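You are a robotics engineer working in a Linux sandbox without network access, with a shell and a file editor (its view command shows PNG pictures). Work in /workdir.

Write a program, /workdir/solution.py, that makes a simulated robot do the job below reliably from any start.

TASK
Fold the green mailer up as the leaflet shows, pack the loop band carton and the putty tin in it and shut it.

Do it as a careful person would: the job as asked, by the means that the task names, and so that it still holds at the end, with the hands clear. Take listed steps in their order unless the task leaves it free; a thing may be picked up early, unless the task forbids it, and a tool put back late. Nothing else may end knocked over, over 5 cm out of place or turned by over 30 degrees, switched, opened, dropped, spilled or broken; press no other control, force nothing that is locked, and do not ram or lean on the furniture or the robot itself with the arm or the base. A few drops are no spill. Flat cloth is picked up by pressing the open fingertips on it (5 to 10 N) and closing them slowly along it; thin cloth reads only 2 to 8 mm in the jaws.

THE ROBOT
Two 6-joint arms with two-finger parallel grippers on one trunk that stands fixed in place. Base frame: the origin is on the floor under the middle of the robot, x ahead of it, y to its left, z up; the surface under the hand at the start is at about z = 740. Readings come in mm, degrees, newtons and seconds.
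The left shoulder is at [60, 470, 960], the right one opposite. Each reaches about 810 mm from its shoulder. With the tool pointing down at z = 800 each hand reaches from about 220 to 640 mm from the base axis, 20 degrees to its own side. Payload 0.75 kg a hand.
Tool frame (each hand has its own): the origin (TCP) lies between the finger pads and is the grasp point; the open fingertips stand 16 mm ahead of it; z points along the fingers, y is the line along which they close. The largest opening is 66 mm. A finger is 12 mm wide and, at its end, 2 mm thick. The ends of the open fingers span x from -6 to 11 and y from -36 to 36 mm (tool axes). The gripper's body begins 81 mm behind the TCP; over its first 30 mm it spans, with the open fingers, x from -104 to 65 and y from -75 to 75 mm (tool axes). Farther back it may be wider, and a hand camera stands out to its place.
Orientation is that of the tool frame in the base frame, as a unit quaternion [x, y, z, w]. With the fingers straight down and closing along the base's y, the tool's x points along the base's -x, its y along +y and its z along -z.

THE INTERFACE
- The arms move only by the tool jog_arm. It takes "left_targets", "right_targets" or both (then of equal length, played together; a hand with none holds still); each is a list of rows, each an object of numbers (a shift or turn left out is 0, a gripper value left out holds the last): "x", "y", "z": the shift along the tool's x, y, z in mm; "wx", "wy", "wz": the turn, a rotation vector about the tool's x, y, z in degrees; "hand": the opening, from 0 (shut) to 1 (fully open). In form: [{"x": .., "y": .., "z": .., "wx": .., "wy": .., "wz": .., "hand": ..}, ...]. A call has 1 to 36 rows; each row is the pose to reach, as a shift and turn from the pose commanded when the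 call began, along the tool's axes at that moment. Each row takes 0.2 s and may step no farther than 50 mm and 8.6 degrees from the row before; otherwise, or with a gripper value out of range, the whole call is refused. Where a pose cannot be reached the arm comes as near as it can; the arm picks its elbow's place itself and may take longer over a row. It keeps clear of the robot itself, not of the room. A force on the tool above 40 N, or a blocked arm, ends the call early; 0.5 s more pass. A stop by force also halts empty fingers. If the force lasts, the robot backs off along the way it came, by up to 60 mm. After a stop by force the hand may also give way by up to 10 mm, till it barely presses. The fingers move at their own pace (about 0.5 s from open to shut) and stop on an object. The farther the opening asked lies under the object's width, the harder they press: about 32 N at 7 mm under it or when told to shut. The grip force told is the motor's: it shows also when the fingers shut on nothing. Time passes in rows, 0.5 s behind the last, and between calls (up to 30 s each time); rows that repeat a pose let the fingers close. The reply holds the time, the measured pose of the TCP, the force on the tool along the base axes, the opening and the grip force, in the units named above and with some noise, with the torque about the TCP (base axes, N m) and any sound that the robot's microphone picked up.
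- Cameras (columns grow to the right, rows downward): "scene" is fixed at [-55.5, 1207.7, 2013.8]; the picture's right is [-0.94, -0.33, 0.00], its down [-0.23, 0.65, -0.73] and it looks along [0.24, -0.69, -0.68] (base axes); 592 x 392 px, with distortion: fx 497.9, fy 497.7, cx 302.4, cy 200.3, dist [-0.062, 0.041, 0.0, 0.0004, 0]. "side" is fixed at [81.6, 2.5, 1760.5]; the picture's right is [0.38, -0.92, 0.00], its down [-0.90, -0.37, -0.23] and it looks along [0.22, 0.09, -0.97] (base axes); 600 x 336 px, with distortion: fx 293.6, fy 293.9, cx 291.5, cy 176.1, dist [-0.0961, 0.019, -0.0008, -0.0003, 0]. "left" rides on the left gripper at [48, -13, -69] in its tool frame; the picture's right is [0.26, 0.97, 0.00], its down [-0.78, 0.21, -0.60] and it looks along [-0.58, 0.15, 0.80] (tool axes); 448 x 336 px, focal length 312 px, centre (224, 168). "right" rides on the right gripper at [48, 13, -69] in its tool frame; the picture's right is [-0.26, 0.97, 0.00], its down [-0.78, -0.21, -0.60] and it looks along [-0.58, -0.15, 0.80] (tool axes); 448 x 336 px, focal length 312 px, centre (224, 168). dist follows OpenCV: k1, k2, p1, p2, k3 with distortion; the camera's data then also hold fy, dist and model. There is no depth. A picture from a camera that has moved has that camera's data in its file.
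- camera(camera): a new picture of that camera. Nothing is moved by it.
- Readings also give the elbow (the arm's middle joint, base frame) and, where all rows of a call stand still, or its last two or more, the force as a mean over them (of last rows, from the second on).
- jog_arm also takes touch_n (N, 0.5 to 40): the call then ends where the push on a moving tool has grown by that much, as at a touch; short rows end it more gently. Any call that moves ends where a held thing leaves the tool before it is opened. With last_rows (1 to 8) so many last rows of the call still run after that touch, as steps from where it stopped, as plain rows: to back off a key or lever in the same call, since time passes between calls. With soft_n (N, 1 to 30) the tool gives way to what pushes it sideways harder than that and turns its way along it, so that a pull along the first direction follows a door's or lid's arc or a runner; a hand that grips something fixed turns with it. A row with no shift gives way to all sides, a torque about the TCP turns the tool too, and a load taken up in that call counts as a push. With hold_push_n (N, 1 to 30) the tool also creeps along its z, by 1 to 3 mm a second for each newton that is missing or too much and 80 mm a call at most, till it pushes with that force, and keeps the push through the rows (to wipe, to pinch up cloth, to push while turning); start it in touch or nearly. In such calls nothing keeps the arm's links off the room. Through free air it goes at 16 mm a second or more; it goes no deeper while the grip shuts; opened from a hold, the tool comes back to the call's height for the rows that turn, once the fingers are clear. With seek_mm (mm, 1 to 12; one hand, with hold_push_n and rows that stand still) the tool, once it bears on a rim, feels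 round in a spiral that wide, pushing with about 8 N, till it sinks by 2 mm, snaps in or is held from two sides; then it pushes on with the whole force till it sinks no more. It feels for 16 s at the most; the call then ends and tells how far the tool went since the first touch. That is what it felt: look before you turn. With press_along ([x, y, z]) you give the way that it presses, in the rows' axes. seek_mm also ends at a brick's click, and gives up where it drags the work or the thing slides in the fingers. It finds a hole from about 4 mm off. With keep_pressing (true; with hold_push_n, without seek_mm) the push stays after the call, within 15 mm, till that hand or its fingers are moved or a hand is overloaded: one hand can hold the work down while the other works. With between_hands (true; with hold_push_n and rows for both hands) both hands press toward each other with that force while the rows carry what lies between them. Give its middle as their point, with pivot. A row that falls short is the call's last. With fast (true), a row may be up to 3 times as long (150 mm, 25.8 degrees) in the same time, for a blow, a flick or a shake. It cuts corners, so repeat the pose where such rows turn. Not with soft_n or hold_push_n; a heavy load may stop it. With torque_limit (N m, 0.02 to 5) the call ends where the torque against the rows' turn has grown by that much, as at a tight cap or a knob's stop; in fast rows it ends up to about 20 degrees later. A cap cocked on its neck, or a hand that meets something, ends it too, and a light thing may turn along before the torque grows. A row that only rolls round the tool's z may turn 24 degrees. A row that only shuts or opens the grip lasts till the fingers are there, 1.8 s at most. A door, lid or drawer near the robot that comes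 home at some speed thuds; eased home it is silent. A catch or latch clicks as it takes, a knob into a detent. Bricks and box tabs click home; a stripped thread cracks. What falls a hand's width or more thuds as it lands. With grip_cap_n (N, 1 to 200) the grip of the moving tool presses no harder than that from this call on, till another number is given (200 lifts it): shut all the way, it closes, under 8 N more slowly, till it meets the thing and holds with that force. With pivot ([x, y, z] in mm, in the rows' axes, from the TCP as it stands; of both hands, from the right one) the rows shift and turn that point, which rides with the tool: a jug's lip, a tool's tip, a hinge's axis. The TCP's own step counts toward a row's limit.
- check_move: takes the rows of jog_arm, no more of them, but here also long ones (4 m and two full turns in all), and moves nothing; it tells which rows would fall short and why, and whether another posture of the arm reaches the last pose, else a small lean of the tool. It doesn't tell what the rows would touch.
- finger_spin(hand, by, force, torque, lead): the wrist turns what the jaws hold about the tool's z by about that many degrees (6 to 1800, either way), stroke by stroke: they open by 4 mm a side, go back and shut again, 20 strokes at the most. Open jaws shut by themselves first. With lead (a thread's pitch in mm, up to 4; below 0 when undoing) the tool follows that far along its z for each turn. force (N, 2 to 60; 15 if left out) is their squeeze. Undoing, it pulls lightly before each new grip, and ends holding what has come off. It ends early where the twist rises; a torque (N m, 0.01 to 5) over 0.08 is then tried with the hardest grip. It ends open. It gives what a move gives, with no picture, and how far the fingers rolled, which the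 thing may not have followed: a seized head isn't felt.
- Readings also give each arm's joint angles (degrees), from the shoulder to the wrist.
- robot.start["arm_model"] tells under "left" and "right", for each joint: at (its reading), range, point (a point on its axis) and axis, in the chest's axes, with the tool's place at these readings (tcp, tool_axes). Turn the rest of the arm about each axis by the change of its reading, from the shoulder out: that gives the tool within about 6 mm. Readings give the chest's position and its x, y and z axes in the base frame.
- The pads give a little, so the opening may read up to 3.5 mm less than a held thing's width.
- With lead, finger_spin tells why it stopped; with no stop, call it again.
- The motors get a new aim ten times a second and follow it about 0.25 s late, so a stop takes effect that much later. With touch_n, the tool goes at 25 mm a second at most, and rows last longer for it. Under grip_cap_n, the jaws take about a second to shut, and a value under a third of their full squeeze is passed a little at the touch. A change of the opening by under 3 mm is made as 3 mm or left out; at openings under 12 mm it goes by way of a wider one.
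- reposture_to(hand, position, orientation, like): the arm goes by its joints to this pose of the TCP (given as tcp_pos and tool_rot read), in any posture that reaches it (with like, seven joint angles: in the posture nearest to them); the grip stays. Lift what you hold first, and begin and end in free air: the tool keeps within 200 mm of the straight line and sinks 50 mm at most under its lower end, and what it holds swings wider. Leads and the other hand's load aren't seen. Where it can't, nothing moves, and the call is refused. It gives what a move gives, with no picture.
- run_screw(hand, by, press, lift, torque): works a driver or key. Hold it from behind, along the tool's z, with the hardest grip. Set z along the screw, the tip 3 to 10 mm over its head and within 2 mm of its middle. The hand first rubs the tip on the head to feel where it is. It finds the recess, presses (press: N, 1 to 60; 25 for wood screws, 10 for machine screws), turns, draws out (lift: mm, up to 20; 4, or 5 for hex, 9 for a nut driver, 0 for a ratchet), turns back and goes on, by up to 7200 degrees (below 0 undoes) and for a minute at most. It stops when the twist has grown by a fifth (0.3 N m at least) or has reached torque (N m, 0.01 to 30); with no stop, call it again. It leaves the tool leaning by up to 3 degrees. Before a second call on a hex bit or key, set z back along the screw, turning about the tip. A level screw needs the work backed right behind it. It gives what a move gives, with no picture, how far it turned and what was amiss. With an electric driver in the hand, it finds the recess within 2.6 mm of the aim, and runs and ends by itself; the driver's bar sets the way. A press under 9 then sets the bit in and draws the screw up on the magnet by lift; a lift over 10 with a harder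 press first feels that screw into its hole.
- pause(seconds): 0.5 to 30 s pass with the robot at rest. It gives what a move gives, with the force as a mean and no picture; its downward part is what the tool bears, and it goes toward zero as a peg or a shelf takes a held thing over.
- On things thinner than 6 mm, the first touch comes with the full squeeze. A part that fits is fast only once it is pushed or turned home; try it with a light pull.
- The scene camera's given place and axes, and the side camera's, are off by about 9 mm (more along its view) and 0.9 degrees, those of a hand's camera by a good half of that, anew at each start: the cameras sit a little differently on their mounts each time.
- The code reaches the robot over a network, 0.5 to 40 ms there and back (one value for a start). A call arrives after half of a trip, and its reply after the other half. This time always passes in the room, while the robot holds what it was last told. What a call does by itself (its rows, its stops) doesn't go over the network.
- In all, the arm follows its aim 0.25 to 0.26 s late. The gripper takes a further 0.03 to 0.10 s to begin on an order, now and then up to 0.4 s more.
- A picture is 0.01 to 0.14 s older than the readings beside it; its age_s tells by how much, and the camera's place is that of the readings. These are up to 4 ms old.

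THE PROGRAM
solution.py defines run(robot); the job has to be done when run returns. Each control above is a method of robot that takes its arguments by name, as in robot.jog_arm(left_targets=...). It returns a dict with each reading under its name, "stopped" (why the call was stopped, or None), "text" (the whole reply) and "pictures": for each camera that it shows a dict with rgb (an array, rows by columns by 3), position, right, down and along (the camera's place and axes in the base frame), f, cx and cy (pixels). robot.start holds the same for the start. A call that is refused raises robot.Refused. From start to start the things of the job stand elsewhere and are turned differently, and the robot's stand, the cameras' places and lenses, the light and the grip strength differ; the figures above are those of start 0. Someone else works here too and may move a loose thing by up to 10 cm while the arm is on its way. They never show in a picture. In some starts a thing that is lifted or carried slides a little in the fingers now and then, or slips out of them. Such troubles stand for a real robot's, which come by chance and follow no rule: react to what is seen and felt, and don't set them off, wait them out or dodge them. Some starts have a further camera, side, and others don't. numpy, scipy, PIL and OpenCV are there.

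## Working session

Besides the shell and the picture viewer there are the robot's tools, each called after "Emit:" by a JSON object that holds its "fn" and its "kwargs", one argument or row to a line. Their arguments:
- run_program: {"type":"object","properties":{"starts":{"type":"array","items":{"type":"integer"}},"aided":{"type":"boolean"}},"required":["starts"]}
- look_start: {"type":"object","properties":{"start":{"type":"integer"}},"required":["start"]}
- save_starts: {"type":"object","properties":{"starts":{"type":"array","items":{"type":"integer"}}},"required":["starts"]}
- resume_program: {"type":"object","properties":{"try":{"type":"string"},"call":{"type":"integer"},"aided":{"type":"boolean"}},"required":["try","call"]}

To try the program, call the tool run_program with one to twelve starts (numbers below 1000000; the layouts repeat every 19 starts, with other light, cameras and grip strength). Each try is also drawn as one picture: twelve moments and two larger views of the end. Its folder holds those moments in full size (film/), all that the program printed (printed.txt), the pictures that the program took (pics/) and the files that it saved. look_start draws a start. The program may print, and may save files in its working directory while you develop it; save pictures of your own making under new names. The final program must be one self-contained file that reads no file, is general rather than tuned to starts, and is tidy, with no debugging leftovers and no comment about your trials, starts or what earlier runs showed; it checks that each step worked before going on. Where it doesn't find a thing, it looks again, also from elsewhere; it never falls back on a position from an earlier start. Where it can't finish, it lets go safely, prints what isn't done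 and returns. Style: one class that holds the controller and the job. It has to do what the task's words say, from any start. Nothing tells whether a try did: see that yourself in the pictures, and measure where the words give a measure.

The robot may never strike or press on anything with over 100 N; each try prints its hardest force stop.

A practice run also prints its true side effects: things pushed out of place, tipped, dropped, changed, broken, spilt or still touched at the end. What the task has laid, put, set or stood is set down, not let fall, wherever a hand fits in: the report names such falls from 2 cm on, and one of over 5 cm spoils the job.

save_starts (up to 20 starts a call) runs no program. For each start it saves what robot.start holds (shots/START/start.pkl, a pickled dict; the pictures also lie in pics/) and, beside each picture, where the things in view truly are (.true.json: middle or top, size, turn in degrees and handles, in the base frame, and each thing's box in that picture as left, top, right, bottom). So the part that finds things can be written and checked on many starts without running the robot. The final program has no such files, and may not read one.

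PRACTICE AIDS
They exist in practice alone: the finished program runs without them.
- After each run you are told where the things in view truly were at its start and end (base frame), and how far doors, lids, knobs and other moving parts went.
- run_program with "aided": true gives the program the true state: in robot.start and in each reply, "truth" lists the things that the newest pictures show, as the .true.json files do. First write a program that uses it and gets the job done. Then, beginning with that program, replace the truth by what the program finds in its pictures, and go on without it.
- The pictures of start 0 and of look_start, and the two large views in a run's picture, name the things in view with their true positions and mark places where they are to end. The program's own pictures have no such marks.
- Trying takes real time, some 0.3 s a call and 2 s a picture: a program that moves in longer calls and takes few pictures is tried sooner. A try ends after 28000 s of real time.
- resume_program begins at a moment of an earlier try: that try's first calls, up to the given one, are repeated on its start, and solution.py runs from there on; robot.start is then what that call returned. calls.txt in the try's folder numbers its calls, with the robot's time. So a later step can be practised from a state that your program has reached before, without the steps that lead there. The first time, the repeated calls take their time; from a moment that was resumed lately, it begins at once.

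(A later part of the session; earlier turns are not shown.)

```bash
cd /workdir; cat src/a_head.py src/b_arm.py
```

```text
"""Folds the green mailer, packs the carton and the tin in it and shuts it.

Lengths are in mm, forces in N. Mailer frame: origin under the middle of the floor, u toward the
lid, v to the left, w up. The pose of a hand is the point between its fingertips and its tool axes.
"""
import re
from collections import namedtuple

import cv2
import numpy as np
from scipy import ndimage
from scipy.optimize import least_squares
from scipy.spatial.transform import Rotation

HANDS = ('left', 'right')
SIDE = {'left': 1, 'right': -1}
OTHER = {'left': 'right', 'right': 'left'}
TABLE, TABLE_FRICTION = 740.0, 0.35
X, Y, Z = np.eye(3)

# The arms: lengths, ranges, and how far the soft joints (degrees) yield to a torque (N m).
UPPER_ARM, FOREARM, HAND_LENGTH = np.array([60.0, 0.0, 300.0]), 300.0, 199.7
JOINT_MIN = np.radians([-175, -104, 2, -175, -105, -175])
JOINT_MAX = np.radians([175, 70, 178, 175, 126, 175])
JOINT_SAG = np.array([0.0, 0.14, 0.21, 0.4, 0.35, 0.5])
JOINT_GIVE = np.array([0.72, 0.18, 0.21, 0.8, 0.45, 0.8])
JOINT_BIAS = np.array([-0.06, 0.05, 0.0, 0.04, 0.17, 0.0])
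JOINT_DRAG = np.array([0.12, 0.25, 0.33, 0.13, 0.19, 0.13])
TIP = np.array([3.9, 0.0, 16.0])
OPENING = 66.0
FINGER_LINES = np.array([[(-9.67, 35.24, -10), (-1.05, 33, 16)], [(-1.05, 33, 16), (8.91, 33, 16)],
                         [(8.91, 34.67, 16), (14.49, 45.26, -10)]])

HAND_PARTS = np.array([[(-22, -75, -111), (22, 75, -81)], [(25, -32, -105), (68, 32, -60)],
                       [(-104, -32, -155), (-45, 32, -95)], [(-38, -38, -235), (38, 38, -111)]], float)
HAND_HULL = np.array([(x, y, z) for part in HAND_PARTS for x in part[:, 0] for y in part[:, 1] for z in part[:, 2]])
HAND_SKIN = np.vstack([np.stack(np.meshgrid(*np.linspace(*part, 5).T), -1).reshape(-1, 3) for part in HAND_PARTS])
STAND_FRONT, STAND_TOP = 175.0, 835.0

# Where the mailer lies (x, y, heading) while it is flat, and once its back wall stands.
FLAT_STATION, STATION = np.array([300.0, 20.0, 8.0]), np.array([400.0, 0.0, 0.0])

# Views of the flat blank: u, v of the spot looked at, distance, tilt, heading and roll of the hand.
SURVEY_VIEWS = [(70, 20, 380, 0, 0, 0), (40, 110, 300, -10, 0, 60), (0, 170, 240, 0, 0, 95), (30, 140, 240, 25, 50, -10),
                (120, 60, 300, 20, 0, 10), (60, 40, 260, 15, 0, -60), (60, 140, 220, 20, -50, 40),
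                (90, 120, 190, -10, 0, -20)]

# The left half of the flat blank's outline.
CARD = 3.0
HALF_OUTLINE = [
    (-113, 0), (-116.2, 8.5), (-124.1, 11.2), (-124.1, 95), (-122.1, 95), (-120, 127.1), (-106.2, 152),
    (-67.5, 152), (-65, 149), (-65, 95), (-61.7, 98.3), (-62.6, 161.3), (-58.5, 161.3), (-55.4, 228.5),
    (-45, 228.5), (-43, 229.7), (-22, 229.7), (-20, 228.5), (20, 228.5), (22, 229.7), (43, 229.7),
    (45, 228.5), (55.4, 228.5), (58.5, 161.3), (62.6, 161.3), (61.7, 98.3), (65, 95), (65, 149),
    (67.5, 152), (106.2, 152), (120, 127.1), (122.1, 95), (124.1, 95), (124.1, 87.2), (127.5, 87.2),
    (129.5, 98.4), (138.5, 112.3), (153.3, 125.7), (177.4, 140.7), (218.6, 140.7), (237.5, 87.2),
    (244.5, 87.4), (244.5, 82.2), (281.4, 82.2), (290, 79.4), (297.1, 73.2), (301, 63.4), (301, 0)]
OUTLINE = np.array(HALF_OUTLINE + [(u, -v) for u, v in HALF_OUTLINE[-2:0:-1]], float)

# The panels: the one that each hangs on, its crease (a point and the way outward) and its outline when flat.
Panel = namedtuple('Panel', 'parent crease outward outline')
PANELS = {
    'floor': Panel(None, (0, 0), (1, 0), [(-61.5, -98.3), (61.5, -98.3), (61.5, 98.3), (-61.5, 98.3)]),
    'front': Panel('floor', (-61.5, 0), (-1, 0), [
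        (-61.5, 95), (-124.1, 95), (-124.1, 11.2), (-116.2, 8.5), (-113, 0), (-116.2, -8.5), (-124.1, -11.2),
        (-124.1, -95), (-61.5, -95)]),
    'back': Panel('floor', (61.5, 0), (1, 0), [(61.5, -95), (124.5, -95), (124.5, 95), (61.5, 95)]),
    'lid': Panel('back', (124.5, 0), (1, 0), [(124.5, -87.2), (244.2, -87.2), (244.2, 87.2), (124.5, 87.2)]),
    'flap': Panel('lid', (244.2, 0), (1, 0), [
        (244.2, -82.2), (281.4, -82.2), (290, -79.4), (297.1, -73.2), (301, -63.4), (301, 63.4), (297.1, 73.2),
        (290, 79.4), (281.4, 82.2), (244.2, 82.2)])}
for _hand in HANDS:
    for _name, _parent, _v, _outline in (
            ('front ear', 'front', 95, [(-65, 95), (-65, 149), (-67.5, 152), (-106.2, 152), (-120, 127.1), (-122.1, 95)]),
            ('back ear', 'back', 95, [(122.1, 95), (120, 127.1), (106.2, 152), (67.5, 152), (65, 149), (65, 95)]),
            ('wall', 'floor', 98.3, [(61.7, 98.3), (62.6, 161.3), (-62.6, 161.3), (-61.7, 98.3)]),
            ('rim', _hand + ' wall', 161.3, [(58.5, 161.3), (58.2, 168.2), (-58.2, 168.2), (-58.5, 161.3)]),
            ('lining', _hand + ' rim', 168.2, [(58.2, 168.2), (55.4, 228.5), (-55.4, 228.5), (-58.2, 168.2)]),
            ('wing', 'lid', 87.2, [(237.5, 87.2), (218.6, 140.7), (177.4, 140.7), (153.3, 125.7), (138.5, 112.3),
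                                   (129.5, 98.4), (127.5, 87.2)])):
        PANELS[f'{_hand} {_name}'] = Panel(_parent, (0, SIDE[_hand] * _v), (0, SIDE[_hand]),
                                           [(u, SIDE[_hand] * v) for u, v in _outline[::SIDE[_hand]]])

BOUNDS = np.array([[(*np.min(p.outline, 0), 0), (*np.max(p.outline, 0), CARD)] for p in PANELS.values()])

CORNERS = np.array([(*corner, CARD / 2) for panel in PANELS.values() for corner in panel.outline])
CORNER_PANELS = np.array([k for k, panel in enumerate(PANELS.values()) for _ in panel.outline])

# The blank in cells of a quarter of a millimetre: 2 on its green face, 1 on its cut edge.
SHEET_CORNER = np.array([-130.0, -235.0])
SHEET = cv2.fillPoly(np.zeros((1880, 1750), np.uint8), [np.int32(np.round(4 * (OUTLINE - SHEET_CORNER)))], 1)
SHEET += cv2.erode(SHEET, np.ones((5, 5), np.uint8))

# Rolling a side in: angle of the wall and of the two creases on its top, slope and tilt of the hand, force.
LIFT_PATH = [(15, 18, 45, 0, 1), (30, 28, 48, 0, 1), (50, 38, 62, 0, 1.5), (68, 50, 78, 15, 2), (82, 65, 86, 28, 2),
             (89, 80, 90, 30, 2.5)]
TUCK_PATH = [(89, 80, 90, 30, 2.5, 15), (90, 105, 90, 30, 3, 11), (90, 130, 96, 28, 3, 2), (90, 150, 102, 28, 2, 2),
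             (90, 162, 105, 28, 1, 2)]

# How the lid may stand after the flap was pushed at the front wall: with the flap inside it, or outside.
LID_STATES = ([{'lid': lid, 'flap': 90 + 0.65 * (90 - lid)} for lid in range(62, 92, 4)]
              + [{'lid': lid, 'flap': flap} for lid in range(30, 92, 6) for flap in (50, 60, 70)])

# The things to pack: width, corners, the turns that leave it alike, how far off its middle it is gripped,
# its place in the mailer, and places beside the work where it can wait.
Item = namedtuple('Item', 'name width corners alike offset berth spots')
ITEM_HEIGHT, STRIPE = 19.0, 17.0
CARTON = Item('loop band carton', 50.0, np.array([(u, v, w) for u in (-50, 50) for v in (-25, 25) for w in (0, ITEM_HEIGHT)]),
              180, 15.0, (2, 36), ((290, 362), (290, 420), (260, 345)))
TIN = Item('putty tin', 56.0, np.array([(28 * np.cos(a), 28 * np.sin(a), w) for a in np.radians(range(0, 360, 15))
                                        for w in (0, ITEM_HEIGHT)]), 30, 0.0, (-10, 36), ((588, 258), (285, 325), (588, 310)))
PRINT_SPOTS = np.array([(side * u, v, ITEM_HEIGHT) for side in (1, -1) for u in (7, 21, 35, 46, 48.5, 51.5, 54)
                        for v in (-29, -26.5, -23.5, -21, -14, -3, 4, 6.5, 9.5, 12, 21, 23.5, 26.5, 29)])
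SEARCH_SPOTS = [(330, 330), (500, 300), (300, 450), (480, 450), (300, 170), (520, 130), (640, 300)]
COMPASS = np.array([(np.cos(a), np.sin(a)) for a in np.radians(np.arange(0, 360, 7.5))])

Pose = namedtuple('Pose', 'p R gap push', defaults=(None, (0.0, 0.0, 0.0)))


class Failed(Exception):
    """A step that cannot be finished."""


def unit(v):
    v = np.asarray(v, float)
    return v / np.linalg.norm(v)


def sin(degrees):
    return np.sin(np.radians(degrees))


def cos(degrees):
    return np.cos(np.radians(degrees))


def turn(rotvec):
    """The matrix of a rotation vector given in degrees."""
    return cv2.Rodrigues(np.radians(np.asarray(rotvec, float)))[0]


def rotvec(R):
    return Rotation.from_matrix(R).as_rotvec(degrees=True)


def tool_axes(fingers, back):
    """Tool axes from the way the fingers point and, roughly, the side that the camera is on."""
    z = unit(fingers)
    x = unit(back - z * (z @ back))
    return np.column_stack([x, np.cross(z, x), z])


def folded(name, angles):
    """The turn and the shift that take a panel from the flat blank to its place at these crease angles."""
    panel = PANELS[name]
    if panel.parent is None:
        return np.eye(3), np.zeros(3)
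    R, shift = folded(panel.parent, angles)
    fold = turn(angles.get(name, 0.0) * np.array([panel.outward[1], -panel.outward[0], 0]))
    crease = np.array([*panel.crease, CARD / 2])
    return R @ fold, shift + R @ (crease - fold @ crease)


def between(name, low, high):
    """The guesses for a crease that may stand anywhere in a range."""
    return [{name: angle} for angle in np.arange(low, high + 1, 4.0)]


def about_y(a):
    c, s = np.cos(a), np.sin(a)
    return np.array([[c, 0, s], [0, 1, 0], [-s, 0, c]])


def about_z(a):
    c, s = np.cos(a), np.sin(a)
    return np.array([[c, -s, 0], [s, c, 0], [0, 0, 1]])


def shoulder(hand):
    return np.array([60.0, 470.0 * SIDE[hand], 960.0])


def forward(hand, q):
    """TCP, tool axes, joint axes and a point on each axis, for the joint angles q (radians)."""
    side, base = SIDE[hand], shoulder(hand)
    waist = about_z(-side * q[0])
    upper = waist @ about_y(q[1])
    fore = upper @ about_y(q[2])
    rolled = fore @ about_z(-side * q[3])
    R = rolled @ about_y(q[4]) @ about_z(-side * q[5])
    elbow = base + upper @ UPPER_ARM
    wrist = elbow + fore[:, 2] * FOREARM
    axes = np.array([-side * Z, waist[:, 1], waist[:, 1], -side * fore[:, 2], rolled[:, 1], -side * R[:, 2]])
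    return wrist + R[:, 2] * HAND_LENGTH, R, axes, np.array([base, base, elbow, wrist, wrist, wrist])


def inverse(hand, p, R):
    """The joint angles for a pose of the TCP, with elbow up and wrist down; None if out of reach."""
    side, wrist = SIDE[hand], p - R[:, 2] * HAND_LENGTH - shoulder(hand)
    upper, kink = np.linalg.norm(UPPER_ARM), np.arctan2(UPPER_ARM[0], UPPER_ARM[2])
    stretch = (wrist @ wrist - upper ** 2 - FOREARM ** 2) / (2 * upper * FOREARM)
    if abs(stretch) > 1:
        return None
    bend, heading = np.arccos(stretch), np.arctan2(wrist[1], wrist[0])
    lift = (np.arctan2(np.hypot(*wrist[:2]), wrist[2])
            - np.arctan2(FOREARM * np.sin(bend), upper + FOREARM * np.cos(bend)))
    M = (about_z(heading) @ about_y(lift + bend)).T @ R
    return np.array([-side * heading, lift - kink, bend + kink, -side * np.arctan2(M[1, 2], M[0, 2]),
                     np.arccos(np.clip(M[2, 2], -1, 1)), -side * np.arctan2(M[2, 1], -M[2, 0])])


def project(picture, place, axes, points):
    """The pixels of points, for a camera at place with the axes right, down and along as columns."""
    d = (points - place) @ axes
    x, y = np.moveaxis(d[..., :2] / np.maximum(d[..., 2:], 1.0), -1, 0)
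    if 'dist' in picture:
        k1, k2, p1, p2, k3 = picture['dist']
        r = np.minimum(x * x + y * y, 3)
        gain = 1 + k1 * r + k2 * r * r + k3 * r ** 3
        x, y = x * gain + 2 * p1 * x * y + p2 * (r + 2 * x * x), y * gain + p1 * (r + 2 * y * y) + 2 * p2 * x * y
    return np.stack([picture['f'] * x + picture['cx'], picture.get('fy', picture['f']) * y + picture['cy']], -1)


def rays_of(picture, axes, pixels):
    """The unit directions in which a camera sees these pixels."""
    lens = np.array([[picture['f'], 0, picture['cx']], [0, picture.get('fy', picture['f']), picture['cy']], [0, 0, 1]])
    flat = cv2.undistortPoints(np.reshape(pixels, (-1, 1, 2)).astype(float), lens, np.array(picture.get('dist', [0.0] * 5)))
    rays = np.column_stack([flat[:, 0], np.ones(len(flat))]) @ axes.T
    return rays / np.linalg.norm(rays, axis=1)[:, None]


def camera_pose(picture):
    U, _, V = np.linalg.svd(np.array([picture['right'], picture['down'], picture['along']], float).T)
    return np.array(picture['position'], float), U @ V


def sample(image, pixels, outside=0.0):
    return ndimage.map_coordinates(image, [pixels[..., 1], pixels[..., 0]], order=1, cval=outside)


def chroma(rgb):
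    return rgb.astype(np.float32) @ np.float32([-0.5, 1, -0.5])


def greenness(rgb):
    f = cv2.GaussianBlur(rgb.astype(np.float32), (0, 0), 0.7)
    return (f[..., 1] - np.maximum(f[..., 0], f[..., 2] - 2)) / (f.mean(-1) + 12)


def tint(rgb, item):
    """How much each pixel has of the carton's yellow or the tin's red; above 1 it has that colour."""
    r, g, b = cv2.GaussianBlur(rgb.astype(np.float32), (0, 0), 0.7).transpose(2, 0, 1)
    if item is TIN:
        excess = (r - np.maximum(g, b) - np.maximum(g - b, 0)) / 0.16
    else:
        excess = (np.minimum(r, g) - b - 0.7 * np.abs(r - g)) / 0.26
    return excess / ((r + g + b) / 3 + 12) * (excess > 0.45 * ndimage.maximum_filter(excess, 5))


def patches(mask):
    """The pixels of each patch of a mask."""
    mask = ndimage.binary_opening(mask, np.ones((2, 2)))
    labels, count = ndimage.label(ndimage.binary_dilation(mask, iterations=3))
    found = (np.argwhere(mask & (labels == k + 1))[:, ::-1] for k in range(count))
    return [patch for patch in found if len(patch) > 80]


def grid_search(score, start, spans):
    """The parameters, within spans of start, that score highest; score takes rows of them and a slack in pixels."""
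    x, spans = np.array(start, float), np.array(spans, float)
    for count, slack in ((8, 6.0), (3, 4.0), (3, 2.5), (3, 2.0)):
        steps = [np.linspace(-span, span, 2 * count + 1 if span else 1) for span in spans]
        tries = x + np.stack(np.meshgrid(*steps), -1).reshape(-1, len(x))
        scores = score(tries, slack)
        x, spans = tries[scores.argmax()], spans * 1.3 / count
    return x, scores.max()


def placed(points, frames, origins):
    """A thing's points for each of these poses."""
    return origins[:, None] + points @ frames.transpose(0, 2, 1)


def fit_tin(picture, patch, poses, start, spans):
    """The pose at which the tin's picture holds a red patch and touches it from the most sides, and that share."""
    far = patch[(patch @ COMPASS.T).argmax(0)]
    whole = ((far >= 2) & (far <= np.subtract(picture['rgb'].shape[1::-1], 3))).all(1)
    reach = (far * COMPASS).sum(1)[whole] + 0.3

    def score(x, slack):
        pixels = project(picture, *picture['camera'], placed(TIN.corners, *poses(x)))
        over = (reach - (pixels @ COMPASS[whole].T).max(1)) / slack
        return (1 - np.where(over > 0, over ** 2, np.minimum(over ** 2, 1))).sum(1) / len(COMPASS)

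    return grid_search(score, start, spans)


def fit_carton(picture, patch, poses, start, spans):
    """The pose at which the print on the carton's top, yellow with a dark stripe, fits best near a patch, and how well."""
    light = cv2.GaussianBlur(picture['rgb'][..., 1].astype(np.float32), (0, 0), 0.7)
    level = np.percentile(light[patch[:, 1], patch[:, 0]], 70)
    yellow = np.clip(tint(picture['rgb'], CARTON) - 0.5, 0, 1) * np.clip(light / level, 0, 1)
    dark = np.clip(3.5 - 5 * light / level, 0, 1) * np.clip(1 - 3 * yellow, 0, 1) * np.clip(1 - 2 * picture['green'], 0, 1)
    u, v = PRINT_SPOTS[:, 0], PRINT_SPOTS[:, 1]
    on_top, striped = (np.abs(u) < 50) & (np.abs(v) < 25), v > 25 - STRIPE
    weights = np.where(on_top & ~striped, 1.0, -0.5), np.where(striped, np.where(on_top, 1.0, -0.5), 0.0)
    fits = []
    for way in (1, -1):
        def score(x, slack):
            pixels = project(picture, *picture['camera'], placed(PRINT_SPOTS * [way, way, 1], *poses(x)))
            return sum(sample(cv2.GaussianBlur(np.float32(image * picture['usable']), (0, 0), slack / 3), pixels) @ weight
                       for image, weight in zip((yellow, dark), weights)) / on_top.sum()

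        fits.append(grid_search(score, start, spans))
    return max(fits, key=lambda fit: fit[1])


def turns(axis, degrees):
    return Rotation.from_rotvec(np.outer(degrees, axis), degrees=True).as_matrix()


def edge_points(polygon, step):
    """Points along a polygon's sides and the direction of the side at each."""
    points, ways = [], []
    for a, b in zip(polygon, np.roll(polygon, -1, 0)):
        length = np.linalg.norm(b - a)
        if length >= 6:
            n = max(1, int((length - 4) / step))
            points.append(a + ((2 + (np.arange(n) + 0.5) / n * (length - 4)) / length)[:, None] * (b - a))
            ways.append(np.tile((b - a) / length, (n, 1)))
    return np.vstack(points), np.vstack(ways)


BORDERS = np.array([(k, *point, w, *way, 0) for k, panel in enumerate(PANELS.values())
                    for point, way in zip(*edge_points(np.array(panel.outline, float), 4.0)) for w in (0, CARD)])


def shaped(angles):
    """The turns and the shifts of all panels at these crease angles."""
    return tuple(map(np.array, zip(*(folded(name, angles) for name in PANELS))))


def borders(shape, which=slice(None), along=0.0):
    """Points on the borders of the panels' faces, in the mailer's frame."""
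    rows = BORDERS[which]
    turns, shifts = (a[rows[:, 0].astype(int)] for a in shape)
    return np.einsum('nij,nj->ni', turns, rows[:, 1:4] + along * rows[:, 4:]) + shifts


def cast(shape, place, rays):
    """For each ray: how far off it meets the card, and whether on a green face rather than a cut edge."""
    turns, shifts = shape
    starts, ways = np.einsum('pji,pj->pi', turns, place - shifts), (rays @ turns + 1e-9).astype(np.float32)
    a, b = ((BOUNDS[:, k] - starts).astype(np.float32)[:, None] / ways for k in (0, 1))
    near, far = np.minimum(a, b).max(-1), np.maximum(a, b).min(-1)
    panel, ray = np.nonzero((near < far) & (near > 0))
    reach = near[panel, ray, None] + (far - near)[panel, ray, None] * np.linspace(0, 1, 5)
    cells = np.int32(4 * (starts[panel, None, :2] + reach[..., None] * ways[panel, ray, None, :2] - SHEET_CORNER) + 0.5)
    sheet = SHEET[cells[..., 1], cells[..., 0]]
    reach = np.where(sheet > 0, reach, np.inf).min(1)
    order = np.argsort(-reach)
    depth, green = np.full(len(rays), np.inf), np.zeros(len(rays), bool)
    depth[ray[order]], green[ray[order]] = reach[order], sheet[order, 0] == 2
    return depth, green


def edge_normals(picture, camera, points, ways, outward):
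    """Pixels of edge points and the unit normals of the edges there, on the side of outward."""
    pixels = project(picture, *camera, points)
    along = project(picture, *camera, points + 0.5 * ways) - pixels
    normals = np.column_stack([-along[:, 1], along[:, 0]])
    normals *= np.sign((normals * (project(picture, *camera, points + 0.5 * outward) - pixels)).sum(1))[:, None]
    return pixels, normals / (np.linalg.norm(normals, axis=1)[:, None] + 1e-9)


def half_level(image, pixels, normals):
    """How far along the normals a nearby fall of the image lies, and how high it is."""
    profile = sample(image, pixels[:, None] + np.arange(-4, 4.1, 0.5)[:, None] * normals[:, None])
    high, low = profile[:, :3].mean(1), profile[:, -3:].mean(1)
    return 0.5 * ((profile[:, 2:-2] - low[:, None]) / (high - low + 1e-6)[:, None]).sum(1) - 3.25, high - low


class MailerPacker:
    """The controller of both arms and the job."""

    def __init__(self, robot):
        self.robot = robot
        self.reading = robot.start
        self.command = {}
        self.drift = {hand: np.zeros(6) for hand in HANDS}
        self.aim = {}
        self.errors = {hand: np.zeros(18) for hand in HANDS}
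        self.mount = {}
        self.clear_view = {}
        self.sightings = []
        self.box = None
        self.places = {}
        self.packed = []
        self.clicks = 0
        self.angles = dict.fromkeys(list(PANELS)[1:], 0.0)
        for hand in HANDS:
            place, axes = camera_pose(robot.start['pictures'][hand])
            p, R = forward(hand, self.joints(hand))[:2]
            self.mount[hand] = R.T @ (place - p), R.T @ axes
            self.aim[hand] = self.pose(hand)

    # ---------------------------------------------------------------- where the hands truly are

    def joints(self, hand):
        R = Rotation.from_quat(self.reading[hand + '_tool_rot']).as_matrix()
        q = inverse(hand, np.array(self.reading[hand + '_tcp_pos'], float), R)
        return q if q is not None else np.radians(np.delete(self.reading[hand + '_joint angles'], 2))

    def true_tool(self, hand, q, errors=None):
        """The TCP and tool axes at the joint readings q, with the arm's errors taken out.

        errors: six joint offsets, shift and turn of the arm's base, shift and turn of its camera.
        """
        e = self.errors[hand] if errors is None else errors
        p, R = forward(hand, q + np.radians(e[:6]))[:2]
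        lean = turn(e[9:12])
        return shoulder(hand) + e[6:9] + lean @ (p - shoulder(hand)), lean @ R

    def true_camera(self, hand, q, errors=None):
        e = self.errors[hand] if errors is None else errors
        p, R = self.true_tool(hand, q, e)
        place, axes = self.mount[hand]
        return p + R @ (place + e[12:15]), R @ turn(e[15:18]) @ axes

    def pose(self, hand):
        p, R = self.true_tool(hand, self.joints(hand))
        return Pose(p + R @ TIP, R, self.reading[hand + '_gripper_width'])

    def joints_for(self, hand, pose):
        """The joint readings at which the hand truly has this pose; None if it cannot."""
        e = self.errors[hand]
        back = turn(-e[9:12])
        q = inverse(hand, shoulder(hand) + back @ (pose.p - pose.R @ TIP - shoulder(hand) - e[6:9]), back @ pose.R)
        if q is None:
            return None
        q = q - np.radians(e[:6])
        return q if (q > JOINT_MIN + 0.03).all() and (q < JOINT_MAX - 0.03).all() and q[2] > 0.3 else None

    @staticmethod
    def room(pose):
        """How far the hand's body is from the table and from the stand that the arms are on."""
        body = pose.p + (HAND_HULL - TIP) @ pose.R.T
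        points = np.vstack([body, (body + pose.p) / 2, pose.p])
        return min(body[:, 2].min() - TABLE, np.maximum(points[:, 0] - STAND_FRONT, points[:, 2] - STAND_TOP).min())

    # ---------------------------------------------------------------- moving

    @staticmethod
    def loads(hand, q, push):
        """The joint torques (N m) that bear the arm's weight, and those that make the push."""
        p, R, axes, points = forward(hand, q)
        masses = ((0.8, points[1:3].mean(0), 2), (0.75, points[2:4].mean(0), 3),
                  (0.9, points[3] + R @ [-15, 0, 75], 6))
        weight = np.zeros(6)
        for mass, centre, n in masses:
            weight[:n] += 9.81e-3 * mass * np.cross(axes, centre - points)[:n, 2]
        return weight, 1e-3 * np.cross(axes, p + R @ TIP - points) @ np.asarray(push, float)

    def motor_pose(self, hand, q, push, drift):
        """What to command so that the soft, dragging joints come to rest at q."""
        weight, work = self.loads(hand, q, push)
        drag = JOINT_DRAG + np.array([0, 0.07 * abs(weight[1]), 0, 0, 0, 0])
        return forward(hand, q + np.radians(JOINT_BIAS + JOINT_SAG * weight + JOINT_GIVE * work + drag * drift))[:2]

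    def anchor(self, hand):
        """Commands the present pose anew, so that later shifts start from a known command."""
        here = self.pose(hand)
        self.drift[hand] = np.zeros(6)
        p, R = self.motor_pose(hand, self.joints(hand), here.push, 0.0)
        self.reading = self.robot.reposture_to(hand=hand, position=p.tolist(),
                                               orientation=Rotation.from_matrix(R).as_quat().tolist())
        self.command[hand], self.aim[hand] = (p, R), here._replace(gap=self.aim[hand].gap)

    def steps(self, paths, speed, spin):
        """Both hands' paths cut into rows; a path that is shorter waits at its end."""
        rows = {hand: [] for hand in paths}
        last = {hand: self.aim[hand] for hand in paths}
        for k in range(max(map(len, paths.values()))):
            goals = {hand: path[min(k, len(path) - 1)] for hand, path in paths.items()}
            turns = {hand: rotvec(last[hand].R.T @ goal.R) for hand, goal in goals.items()}
            n = max(max(np.linalg.norm(goal.p - last[hand].p) / speed, np.linalg.norm(turns[hand]) / spin)
                    for hand, goal in goals.items())
            n = max(1, int(np.ceil(5 * n - 1e-6)))
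            for hand, goal in goals.items():
                a = last[hand]
                gap = a.gap if goal.gap is None else goal.gap
                for t in np.arange(1, n + 1) / n:
                    rows[hand].append(Pose(a.p + t * (goal.p - a.p), a.R @ turn(t * turns[hand]),
                                           a.gap + t * (gap - a.gap),
                                           (1 - t) * np.asarray(a.push) + t * np.asarray(goal.push)))
                last[hand] = rows[hand][-1]
        return rows

    def move(self, speed=150.0, spin=33.0, rest=0, **paths):
        """Takes the hands along straight pieces through lists of poses (mm/s, degrees/s); tells if they got there."""
        paths = {hand: [path] if isinstance(path, Pose) else list(path) for hand, path in paths.items()}
        rows = {hand: poses + poses[-1:] * rest for hand, poses in self.steps(paths, speed, spin).items()}
        plan = {hand: self.motor_rows(hand, poses) for hand, poses in rows.items()}
        count = len(next(iter(plan.values())))
        for first in range(0, count, 36):
            stop = self.play({hand: plan[hand][first:first + 36] for hand in plan})
            if stop and 'left the tool' not in self.reading['text']:
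                return False
            if stop:
                done = min(first + stop, count - 1)
                return self.move(speed, spin, **{hand: poses[done:] for hand, poses in rows.items()})
        return True

    def motor_rows(self, hand, poses):
        drift, rows = self.drift[hand], []
        q = self.joints_for(hand, self.aim[hand])
        q = self.joints(hand) if q is None else q
        for pose in poses:
            before, q = q, self.joints_for(hand, pose)
            if q is None:
                raise Failed(f'the {hand} hand cannot reach {np.round(pose.p).tolist()}')
            drift = np.clip(drift + np.degrees(q - before) / 0.15, -1, 1)
            rows.append((pose, drift, self.motor_pose(hand, q, pose.push, drift)))
        return rows

    def play(self, plan):
        """One call of jog_arm; gives the row at which it was stopped, or 0."""
        targets = {}
        for hand, rows in plan.items():
            p0, R0 = self.command[hand]
            targets[hand + '_targets'] = [
                dict(zip(('x', 'y', 'z', 'wx', 'wy', 'wz', 'hand'),
                         map(float, [*R0.T @ (p - p0), *rotvec(R0.T @ R), np.clip(pose.gap / OPENING, 0, 1)])))
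                for pose, _, (p, R) in rows]
        self.reading = self.robot.jog_arm(**targets)
        self.clicks += self.reading['text'].count('click')
        stop = 0
        if self.reading['stopped'] or 'out of reach' in self.reading['text']:
            row = re.search(r'in row (\d+)', self.reading['text'])
            stop = min(int(row[1]) if row else 36, len(rows))
        reply = self.reading
        for hand, rows in plan.items():
            self.aim[hand], self.drift[hand], self.command[hand] = rows[stop - 1]
            if stop:
                self.anchor(hand)
        self.reading = dict(self.reading, text=reply['text'])
        return stop

    def swing(self, **goals):
        """Takes the hands to their goals through free air, joint by joint."""
        paths = {}
        for hand, goal in goals.items():
            a, b = self.joints(hand), self.joints_for(hand, goal)
            if b is None:
                raise Failed(f'the {hand} hand cannot reach {np.round(goal.p).tolist()}')
            low = min(self.aim[hand].p[2], goal.p[2])
            paths[hand] = []
            for t in np.linspace(0, 1, 7)[1:-1]:
                p, R = self.true_tool(hand, a + t * (b - a))
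                p = p + R @ TIP
                paths[hand].append(Pose(np.append(p[:2], max(p[2], low)), R, goal.gap))
            paths[hand].append(goal)
        return self.move(speed=190.0, spin=35.0, rest=1, **paths)

    # ---------------------------------------------------------------- the mailer's frame

    def at(self, u, v, w):
        return np.array([*self.box[:2], TABLE]) + self.way(u, v, w)

    def way(self, u, v, w):
        return about_z(np.radians(self.box[2])) @ np.array([u, v, w], float)

    def local(self, p):
        return about_z(-np.radians(self.box[2])) @ (p - np.array([*self.box[:2], TABLE]))


    def on(self, name, point, angles):
        """Where a point of the flat blank is when the creases stand at these angles."""
        R, shift = folded(name, angles)
        return self.at(*R @ np.array(point, float) + shift)
```

```bash
cd /workdir; cat src/c_calib.py src/c_see.py src/g_job.py
```

```text
    # ---------------------------------------------------------------- finding the flat blank

    def look(self, hand):
        picture = self.robot.camera(camera=hand)['pictures'][hand]
        green = greenness(picture['rgb'])
        level = max(0.15, np.median(green[green > 0.1])) if (green > 0.1).any() else 0.3
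        q, usable = self.joints(hand), np.float32(self.clear_view.get(hand, 1))
        votes = (np.where(green > 0.4 * level, 1, -1) * usable)[1::3, 1::3]
        return dict(picture, hand=hand, q=q, camera=self.true_camera(hand, q), green=green / level,
                    chroma=chroma(picture['rgb']), usable=usable, votes=votes)

    def find_blank(self, views):
        """Place and heading of the flat blank from (picture, camera) pairs, and how well it fits."""
        cell = 4.0
        xs, ys = np.arange(-150, 800, cell), np.arange(-700, 700, cell)
        grid = np.stack([*np.meshgrid(xs, ys), np.full((len(ys), len(xs)), TABLE + CARD)], -1)
        votes = np.zeros(grid.shape[:2], np.float32)
        for picture, camera in views:
            green, light = greenness(picture['rgb']), picture['rgb'].mean(-1)
            card = green > 0.1
            level = np.median(light[card]) if card.sum() > 200 else 80.0
            vote = card.astype(np.float32) - (~card & (light > 1.15 * level))
            votes += sample(vote, project(picture, *camera, grid)) * ((grid - camera[0]) @ camera[1][:, 2] > 50)
        votes, best = np.clip(votes, -1, 1), (0.0, None)
        for heading in np.arange(-60, 61, 2.0):
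            shape = np.zeros((171, 171), np.uint8)
            corners = OUTLINE @ about_z(np.radians(heading))[:2, :2].T / cell + 85
            cv2.fillPoly(shape, [np.int32(np.round(corners * 8))], 1, shift=3)
            template = 2.0 * shape - cv2.dilate(shape, np.ones((11, 11), np.uint8))
            score = cv2.matchTemplate(votes, template.astype(np.float32), cv2.TM_CCORR) / np.abs(template).sum()
            row, column = np.unravel_index(score.argmax(), score.shape)
            if score.max() > best[0]:
                best = score.max(), np.array([xs[column + 85], ys[row + 85], heading])
        return best[1], best[0]

    def trace_outline(self, picture, ranges):
        """Fits a hand camera's pose to the flat blank's outline; gives the edge points found."""
        points, ways = (np.column_stack([a, np.zeros(len(a))]) for a in edge_points(OUTLINE, 3.0))
        points, outward = points + CARD * Z, np.cross(Z, ways)
        usable = self.clear_view[picture['hand']].astype(np.float32)
        place, axes = self.true_camera(picture['hand'], picture['q'])
        place, axes = self.local(place), about_z(-np.radians(self.box[2])) @ axes
        pivot, x = place - 100 * axes[:, 2], np.zeros(6)

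        def camera(x):
            R = turn(x[3:] / 3.5)
            return pivot + R @ (place - pivot) + x[:3], R @ axes

        for reach in ranges:
            pixels, normals = edge_normals(picture, camera(x), points, ways, outward)
            shifts = np.arange(-reach - 2, reach + 2.1, 0.5)
            line = pixels[:, None] + shifts[:, None] * normals[:, None]
            g, free = sample(picture['green'], line), sample(usable, line) > 0.99
            falls = ((g[:, 4:-5] >= 0.5) & (g[:, 5:-4] < 0.5) & (g[:, :-9] > 0.6) & (g[:, 9:] < 0.35)
                     & free[:, :-9] & free[:, 9:])
            shift = shifts[4:-5][np.where(falls, np.abs(shifts[4:-5]), np.inf).argmin(1)] + 0.25
            ahead = (points - camera(x)[0]) @ camera(x)[1][:, 2] > 30
            found = falls.any(1) & ahead
            if reach <= 5:
                fine, height = half_level(picture['chroma'], pixels + shift[:, None] * normals, normals)
                shift, found = shift + fine, found & (height > 8)
            if found.sum() < 30:
                return None
            seen, edges, normals = points[found], (pixels + shift[:, None] * normals)[found], normals[found]
            fit = least_squares(
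                lambda x: np.append(((project(picture, *camera(x), seen) - edges) * normals).sum(1), x * reach / 150),
                x, loss='cauchy', f_scale=max(0.5, reach / 4))
            x = fit.x
        good = np.flatnonzero(np.abs(fit.fun[:-6]) < 1)
        in_view = (sample(usable, pixels) > 0.99) & ahead
        if len(good) < max(40, 0.6 * in_view.sum()):
            return None
        good = good[np.linspace(0, len(good) - 1, 40).astype(int)]
        return dict(picture, points=seen[good], edges=edges[good], normals=normals[good])

    def trace_fingers(self, hand, pictures):
        """Finds the open fingers' outlines, and with them where the camera sits on the hand."""
        backdrop = cv2.GaussianBlur(np.max([p['chroma'] for p in pictures], 0), (0, 0), 0.6)
        dark = np.max([p['rgb'].mean(-1) for p in pictures], 0)
        fingers = (backdrop < 0.35 * np.percentile(backdrop, 70)) & (dark < 0.75 * np.percentile(dark, 90))
        self.clear_view[hand] = ~ndimage.binary_dilation(ndimage.binary_opening(fingers, iterations=2), iterations=4)
        t = np.linspace(0.2, 0.8, 6)[:, None]
        lines = np.vstack([FINGER_LINES, FINGER_LINES * [1, -1, 1]])
        points = np.vstack([a + t * (b - a) for a, b in lines])
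        ways = np.repeat([unit(b - a) for a, b in lines], len(t), 0)
        inward = np.repeat([X, -Z, -X] * 2, len(t), 0)
        place, axes = self.mount[hand]
        picture = pictures[0]
        pixels, normals = edge_normals(picture, (place, axes), points, ways, inward)
        shifts = np.stack(np.meshgrid(*[np.arange(-15, 15.1, 1.0)] * 3), -1).reshape(-1, 1, 3)
        tries = project(picture, place, axes, points - shifts)
        soft = cv2.GaussianBlur(backdrop, (0, 0), 2.0)
        x = shifts[(sample(soft, tries - 3 * normals) - sample(soft, tries + 3 * normals)).sum(1).argmax(), 0]
        for _ in range(4):
            pixels, normals = edge_normals(picture, (place + x, axes), points, ways, inward)
            shift, height = half_level(backdrop, pixels, normals)
            found = height > 8
            edges = pixels + np.clip(shift, -3, 3)[:, None] * normals
            fit = least_squares(lambda x: ((project(picture, place + x, axes, points) - edges) * normals).sum(1)[found],
                                x, loss='soft_l1')
            x = fit.x
        if found.mean() < 0.7 or np.median(np.abs(fit.fun)) > 0.8:
            return False
        self.errors[hand][12:15] = x
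        self.sightings.append(dict(picture, q=None, points=points[found], edges=edges[found], normals=normals[found]))
        return True

    def adjust(self):
        """Fits both arms' errors and the blank's place to all sightings."""
        spread = np.tile([3, 2, 2, 3, 3, 3, 3, 3, 3, 0.5, 0.5, 0.5, 6, 6, 6, 0.3, 0.3, 0.3], 2)

        def misses(x):
            errors, heading = dict(zip(HANDS, x[:36].reshape(2, 18))), about_z(np.radians(x[38]))
            parts = [0.6 * x[:36] / spread]
            for s in self.sightings:
                e, points = errors[s['hand']], s['points']
                if s['q'] is None:
                    place, axes = self.mount[s['hand']]
                    camera = place + e[12:15], turn(e[15:18]) @ axes
                else:
                    camera, points = self.true_camera(s['hand'], s['q'], e), points @ heading.T + [*x[36:38], TABLE]
                parts.append(((project(s, *camera, points) - s['edges']) * s['normals']).sum(1) * 0.5)
            return np.concatenate(parts)

        fit = least_squares(misses, np.concatenate([self.errors['left'], self.errors['right'], self.box]), method='lm')
        self.errors, self.box = dict(zip(HANDS, fit.x[:36].reshape(2, 18))), fit.x[36:]
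        for hand in HANDS:
            self.aim[hand] = self.pose(hand)._replace(gap=self.aim[hand].gap)
        return 2 * np.sqrt(np.mean(fit.fun[36:] ** 2))

    def view_pose(self, hand, spot, distance, tilt, heading, roll):
        """The hand's pose from which its camera sees the spot in the middle of the picture."""
        outward = np.arctan2(*(spot - shoulder(hand))[1::-1]) + np.radians(SIDE[hand] * heading)
        R = about_z(outward) @ turn(-tilt * Y) @ turn(SIDE[hand] * roll * Z) @ tool_axes(-Z, -X)
        place, axes = self.mount[hand]
        return Pose(spot - distance * R @ axes[:, 2] + R @ (TIP - place), R, OPENING)

    def park_pose(self, hand):
        return Pose(np.array([340.0, 400.0 * SIDE[hand], 980.0]), tool_axes(-Z, -X), OPENING)

    def park(self):
        self.swing(**{hand: self.park_pose(hand) for hand in HANDS})

    def survey(self):
        """Finds the blank and, by looking at it from many sides, the errors of arms and cameras."""
        for hand in HANDS:
            self.anchor(hand)
        for attempt in range(4):
            self.errors, self.sightings, self.clear_view = {hand: np.zeros(18) for hand in HANDS}, [], {}
            self.aim = {hand: self.pose(hand) for hand in HANDS}
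            views = []
            for hand in HANDS if attempt else ():
                self.travel(hand, self.view_pose(hand, np.array([360.0, 60 * SIDE[hand], TABLE]), 420, 0, 0, 0))
                picture = self.look(hand)
                views.append((picture, picture['camera']))
            self.park()
            for name in set(self.robot.start['pictures']) - set(HANDS):
                picture = self.robot.camera(camera=name)['pictures'][name]
                views.append((picture, camera_pose(picture)))
            self.box, score = self.find_blank(views)
            self.note('blank', self.box, score)
            if score > 0.4 and all(self.calibrate(hand) for hand in HANDS):
                return
        raise Failed('the flat mailer was not found')

    def calibrate(self, hand):
        """Looks at the blank from many sides with one hand; tells whether all pictures agree."""
        pictures = []
        for u, v, distance, *angles in SURVEY_VIEWS:
            for step in (0, 25, 50, 75):
                spot = self.at(u, SIDE[hand] * v, 0) + step * SIDE[hand] * Y
                pose = self.view_pose(hand, spot, distance, *angles)
                pose.p[:] += max(0, 25 - self.room(pose)) * (X + Z) + max(0, TABLE + 60 - pose.p[2]) * Z
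                if self.joints_for(hand, pose) is not None:
                    self.swing(**{hand: pose})
                    pictures.append(self.look(hand))
                    break
        self.swing(**{hand: self.park_pose(hand)})
        if len(pictures) < 5 or not self.trace_fingers(hand, pictures):
            return False
        traced, miss = [], np.inf
        for k in list(range(len(pictures))) * 2:
            sighting = k not in traced and self.trace_outline(pictures[k], (45, 30, 20, 12, 8, 5, 3, 3))
            if sighting:
                self.sightings.append(sighting)
                traced.append(k)
                miss = self.adjust()
        self.note('traced', len(traced), len(pictures), miss)
        return len(traced) >= max(5, len(pictures) - 2) and miss < 0.7


    # ---------------------------------------------------------------- following the mailer as it is folded

    def camera_on(self, picture, box):
        """A picture's camera in the frame of a mailer that lies at box."""
        place, axes = picture['camera']
        back = about_z(-np.radians(box[2]))
        return back @ (place - [*box[:2], TABLE]), back @ axes

    def match_edges(self, picture, box, shape, reach, among=True):
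        """The card's edges that should show in a picture, and where green ends near each (nan if nowhere)."""
        place, axes = camera = self.camera_on(picture, box)
        points = borders(shape)
        pixels = project(picture, *camera, points)
        which = np.flatnonzero(among & (sample(picture['usable'], pixels) > 0.99) & ((points - place) @ axes[:, 2] > 30))
        if not len(which):
            return which, np.zeros((0, 2)), np.zeros((0, 2)), np.zeros(0)
        points, pixels = points[which], pixels[which]
        normals = (project(picture, *camera, borders(shape, which, 0.5)) - pixels)[:, ::-1] * [-1, 1]
        normals /= np.linalg.norm(normals, axis=1)[:, None] + 1e-9
        beside = pixels[:, None] + np.array([-2.4, -1.0, 1.0, 2.4])[:, None] * normals[:, None]
        depth, green = (a.reshape(-1, 4) for a in cast(shape, place, rays_of(picture, axes, beside)))
        shows = ((green[:, 0] == green[:, 1]) & (green[:, 1] != green[:, 2]) & (green[:, 2] == green[:, 3])
                 & (np.abs(depth[:, 1:3].min(1) - np.linalg.norm(points - place, axis=1)) < 8))
        which, pixels, normals = which[shows], pixels[shows], (normals * np.where(green[:, :1], 1, -1))[shows]
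        shifts = np.arange(-reach - 2, reach + 2.1, 0.5)
        line = pixels[:, None] + shifts[:, None] * normals[:, None]
        g, free = sample(picture['green'], line), sample(picture['usable'], line) > 0.99
        falls = ((g[:, 4:-5] >= 0.45) & (g[:, 5:-4] < 0.45) & (g[:, :-9] > 0.55) & (g[:, 7:-2] < 0.35)
                 & free[:, :-9] & free[:, 9:])
        shift = shifts[4:-5][np.where(falls, np.abs(shifts[4:-5]), np.inf).argmin(1)] + 0.25
        profile = sample(picture['chroma'], pixels[:, None] + (shift[:, None] + np.arange(-2.5, 2.6, 0.5))[..., None] * normals[:, None])
        slope = np.maximum(-np.diff(profile), 0) ** 2 + 1e-6
        shift += slope @ np.arange(-2.25, 2.3, 0.5) / slope.sum(1)
        return which, pixels, normals, np.where(falls.any(1), shift, np.nan)

    def fit_mailer(self, pictures, box, angles, doubts, ranges=(16, 10, 6, 4, 3)):
        """Fits the mailer's place and the creases named in doubts (degrees) to the edges in the pictures.

        Gives place, angles and the share of the edges that were found.
        """
        names = list(doubts)
        start = np.array([*box, *(angles[name] for name in names)], float)
        spread, x = np.array([8, 8, 2.5, *doubts.values()], float), start.copy()
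        for reach in ranges:
            states = [x] + [x + 0.1 * step for step in np.eye(len(x))]
            shapes = [shaped({**angles, **dict(zip(names, state[3:]))}) for state in states]
            slopes, misses = [], []
            for picture in pictures:
                which, pixels, normals, shift = self.match_edges(picture, x[:3], shapes[0], reach)
                moved = [project(picture, *self.camera_on(picture, state[:3]), borders(shape, which))
                         for state, shape in zip(states[1:], shapes[1:])]
                slopes.append(10 * ((np.array(moved) - pixels) * normals).sum(-1).T)
                misses.append(shift)
            slopes, misses = np.vstack(slopes), np.concatenate(misses)
            expected, found = len(misses), ~np.isnan(misses)
            slopes, misses, step = slopes[found], misses[found], np.zeros(len(x))
            for scale in np.geomspace(reach / 2, max(0.6, reach / 8), 8):
                weights = 0.25 / (1 + ((misses - slopes @ step) / scale) ** 2) / max(1.0, scale)
                normal = slopes.T @ (weights[:, None] * slopes) + np.diag(spread ** -2)
                step = np.linalg.solve(normal, slopes.T @ (weights * misses) + (start - x) / spread ** 2)
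            x = x + step
        share = (np.abs(misses - slopes @ step) < 1.5).sum() / max(expected, 60)
        return x[:3], {**angles, **dict(zip(names, x[3:]))}, share

    def cover(self, pictures, box, shape):
        """How much more green than other things the mailer's silhouette covers, in cells of three by three pixels."""
        corners = np.einsum('nij,nj->ni', shape[0][CORNER_PANELS], CORNERS) + shape[1][CORNER_PANELS]
        corners, total = corners @ turn(box[2] * Z).T + [*box[:2], TABLE], 0.0
        for picture in pictures:
            cells = np.int32(np.clip(project(picture, *picture['camera'], corners) - 1, -3000, 3000) * 8 / 3)
            mask = np.zeros(picture['votes'].shape, np.uint8)
            for outline in np.split(cells, np.flatnonzero(np.diff(CORNER_PANELS)) + 1):
                cv2.fillPoly(mask, [outline], 1, shift=3)
            total += (mask * picture['votes']).sum()
        return total

    def scan(self, pictures, box, angles, guesses):
        """The angles with that guess, about some of the creases, at which the panels on them fit the pictures best."""
        family = list(guesses[0])
        for child, panel in PANELS.items():
            family += [child] * (panel.parent in family)
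        among = np.isin(BORDERS[:, 0], [list(PANELS).index(member) for member in family])

        def score(guess):
            shape = shaped({**angles, **guess})
            shifts = np.concatenate([self.match_edges(picture, box, shape, 4, among)[3] for picture in pictures])
            return (np.nan_to_num(1 - 0.2 * np.abs(shifts), nan=-0.4).sum() + 0.3 * self.cover(pictures, box, shape)
                    - 0.02 * sum(abs(angle - angles[name]) for name, angle in guess.items()))

        return {**angles, **max(guesses, key=score)}

    def search_mailer(self, pictures, box, angles):
        """The place, within reach of a shove from box, at which the mailer's silhouette fits best."""
        shape = shaped(angles)
        for span, count in ((120, 9), (30, 5), (12, 5), (5, 3)):
            steps = np.stack(np.meshgrid(*[np.linspace(-span, span, count)] * 3), -1).reshape(-1, 3) * [1, 1, 0.4]
            box = max(box + steps, key=lambda place: self.cover(pictures, place, shape))
        return box

    def watch_pose(self, hand, tilt=5.0, distance=350.0):
        return self.view_pose(hand, self.at(0, 50 * SIDE[hand], 20), distance, tilt, 0, 0)

    def fit_pictures(self, pictures, box, doubts):
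        """Place, angles and the share of edges found; doubts holds lists of guesses, of which one each is right."""
        named = {name for guesses in doubts for name in guesses[0]}
        loose = {name: 4.0 for name, angle in self.angles.items()
                 if abs(angle) > 3 or name in named or self.angles.get(PANELS[name].parent, 0) > 30}
        box, angles, share = self.fit_mailer(pictures, box, self.angles, loose)
        if doubts:
            for guesses in list(doubts) * min(2, len(doubts)):
                angles = self.scan(pictures, box, angles, guesses)
            box, angles, share = self.fit_mailer(pictures, box, angles, loose, (8, 5, 4, 3))
        return box, angles, share

    def locate(self, doubts, hands):
        """Looks at the mailer from where the hands are and renews its place and angles; tells if they fit."""
        pictures = [self.look(hand) for hand in hands]
        fit = self.fit_pictures(pictures, self.box, doubts)
        if fit[2] < 0.55:
            found = self.search_mailer(pictures, self.box, self.angles)
            fit = max(fit, self.fit_pictures(pictures, found, doubts), key=lambda fit: fit[2])
        if fit[2] > 0.35:
            self.box, self.angles = fit[:2]
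        self.located({name for guesses in doubts for name in guesses[0]}, fit[2])
        return fit[2] > 0.35

    def inspect(self, *doubts, hands=HANDS):
        """Looks at the mailer from above; if the pictures do not fit, again from elsewhere and with every crease in doubt."""
        for tilt, distance in ((5, 350), (-15, 400), (15, 420)):
            self.swing(**{hand: self.watch_pose(hand, tilt, distance) for hand in hands})
            if self.locate(doubts, hands):
                return
            doubts = [between(name, -40, 120) for name in self.angles]
        raise Failed('the mailer was lost from sight')

    # ---------------------------------------------------------------- the job

    def bring(self, goal):
        """Slides the mailer to where both hands can work on it."""
        for _ in range(4):
            if (np.abs(self.box - goal) < (14, 18, 7)).all():
                return
            self.shift_mailer(goal + (0, 0, np.clip(goal[2] - self.box[2], -4, 4)))
            self.inspect()
        raise Failed('the mailer could not be brought within reach')

    def make_back(self):
        self.inspect()
        for _ in range(3):
            self.bring(FLAT_STATION)
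            self.raise_back()
            self.inspect(between('back', 0, 120), between('left wing', -40, 60), *(between(hand + ' back ear', -60, 10) for hand in HANDS))
            if self.angles['back'] > 70:
                return
        raise Failed('the back wall does not stand')

    def make_front(self):
        for _ in range(3):
            self.bring(STATION + (10, 0, 0))
            self.raise_front()
            self.inspect(between('front', 0, 120), *(between(hand + ' front ear', -60, 10) for hand in HANDS))
            if self.angles['front'] > 65:
                return
        raise Failed('the front wall does not stand')

    def make_ears(self, hand):
        ears = {end: f'{hand} {end} ear' for end in ('front', 'back')}
        for angle in (145, 152, 158, 158):
            for end, name in ears.items():
                if self.angles[name] < 75:
                    self.fold_ear(hand, end, angle)
            self.inspect(*(between(name, -50, 110) for name in ears.values()), hands=[hand])
            if min(self.angles[name] for name in ears.values()) >= 75:
                return
        raise Failed(f'the {hand} ears do not stay in')

    def make_side(self, hand):
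        self.fold_side(hand)
        self.seat_rim(hand)
        self.inspect(hands=[hand])

    def holding(self, hand, *steps):
        self.clamp(hand)
        self.inspect(hands=[OTHER[hand]])
        for step in steps:
            step(OTHER[hand])
        self.unclamp(hand)
        self.inspect()

    def shut(self):
        self.fold_wings()
        self.inspect(between('lid', 0, 70))
        self.fold_flap()
        self.inspect(between('lid', 10, 70), between('flap', 0, 100), hands=['left'])
        self.tuck_flap()
        self.let_up(['right'], 50)
        self.inspect(LID_STATES)

    def stages(self):
        return [('cal', self.survey), ('aside', lambda: [self.set_aside(item) for item in (CARTON, TIN)]),
                ('back', self.make_back), ('front', self.make_front),
                ('ears', lambda: self.holding('right', self.make_ears)),
                ('right', lambda: self.holding('left', self.make_ears, self.make_side)),
                ('left', lambda: self.holding('right', self.make_side)),
                ('packed', lambda: [self.pack(item) for item in (CARTON, TIN)]), ('shut', self.shut), ('end', self.park)]
```

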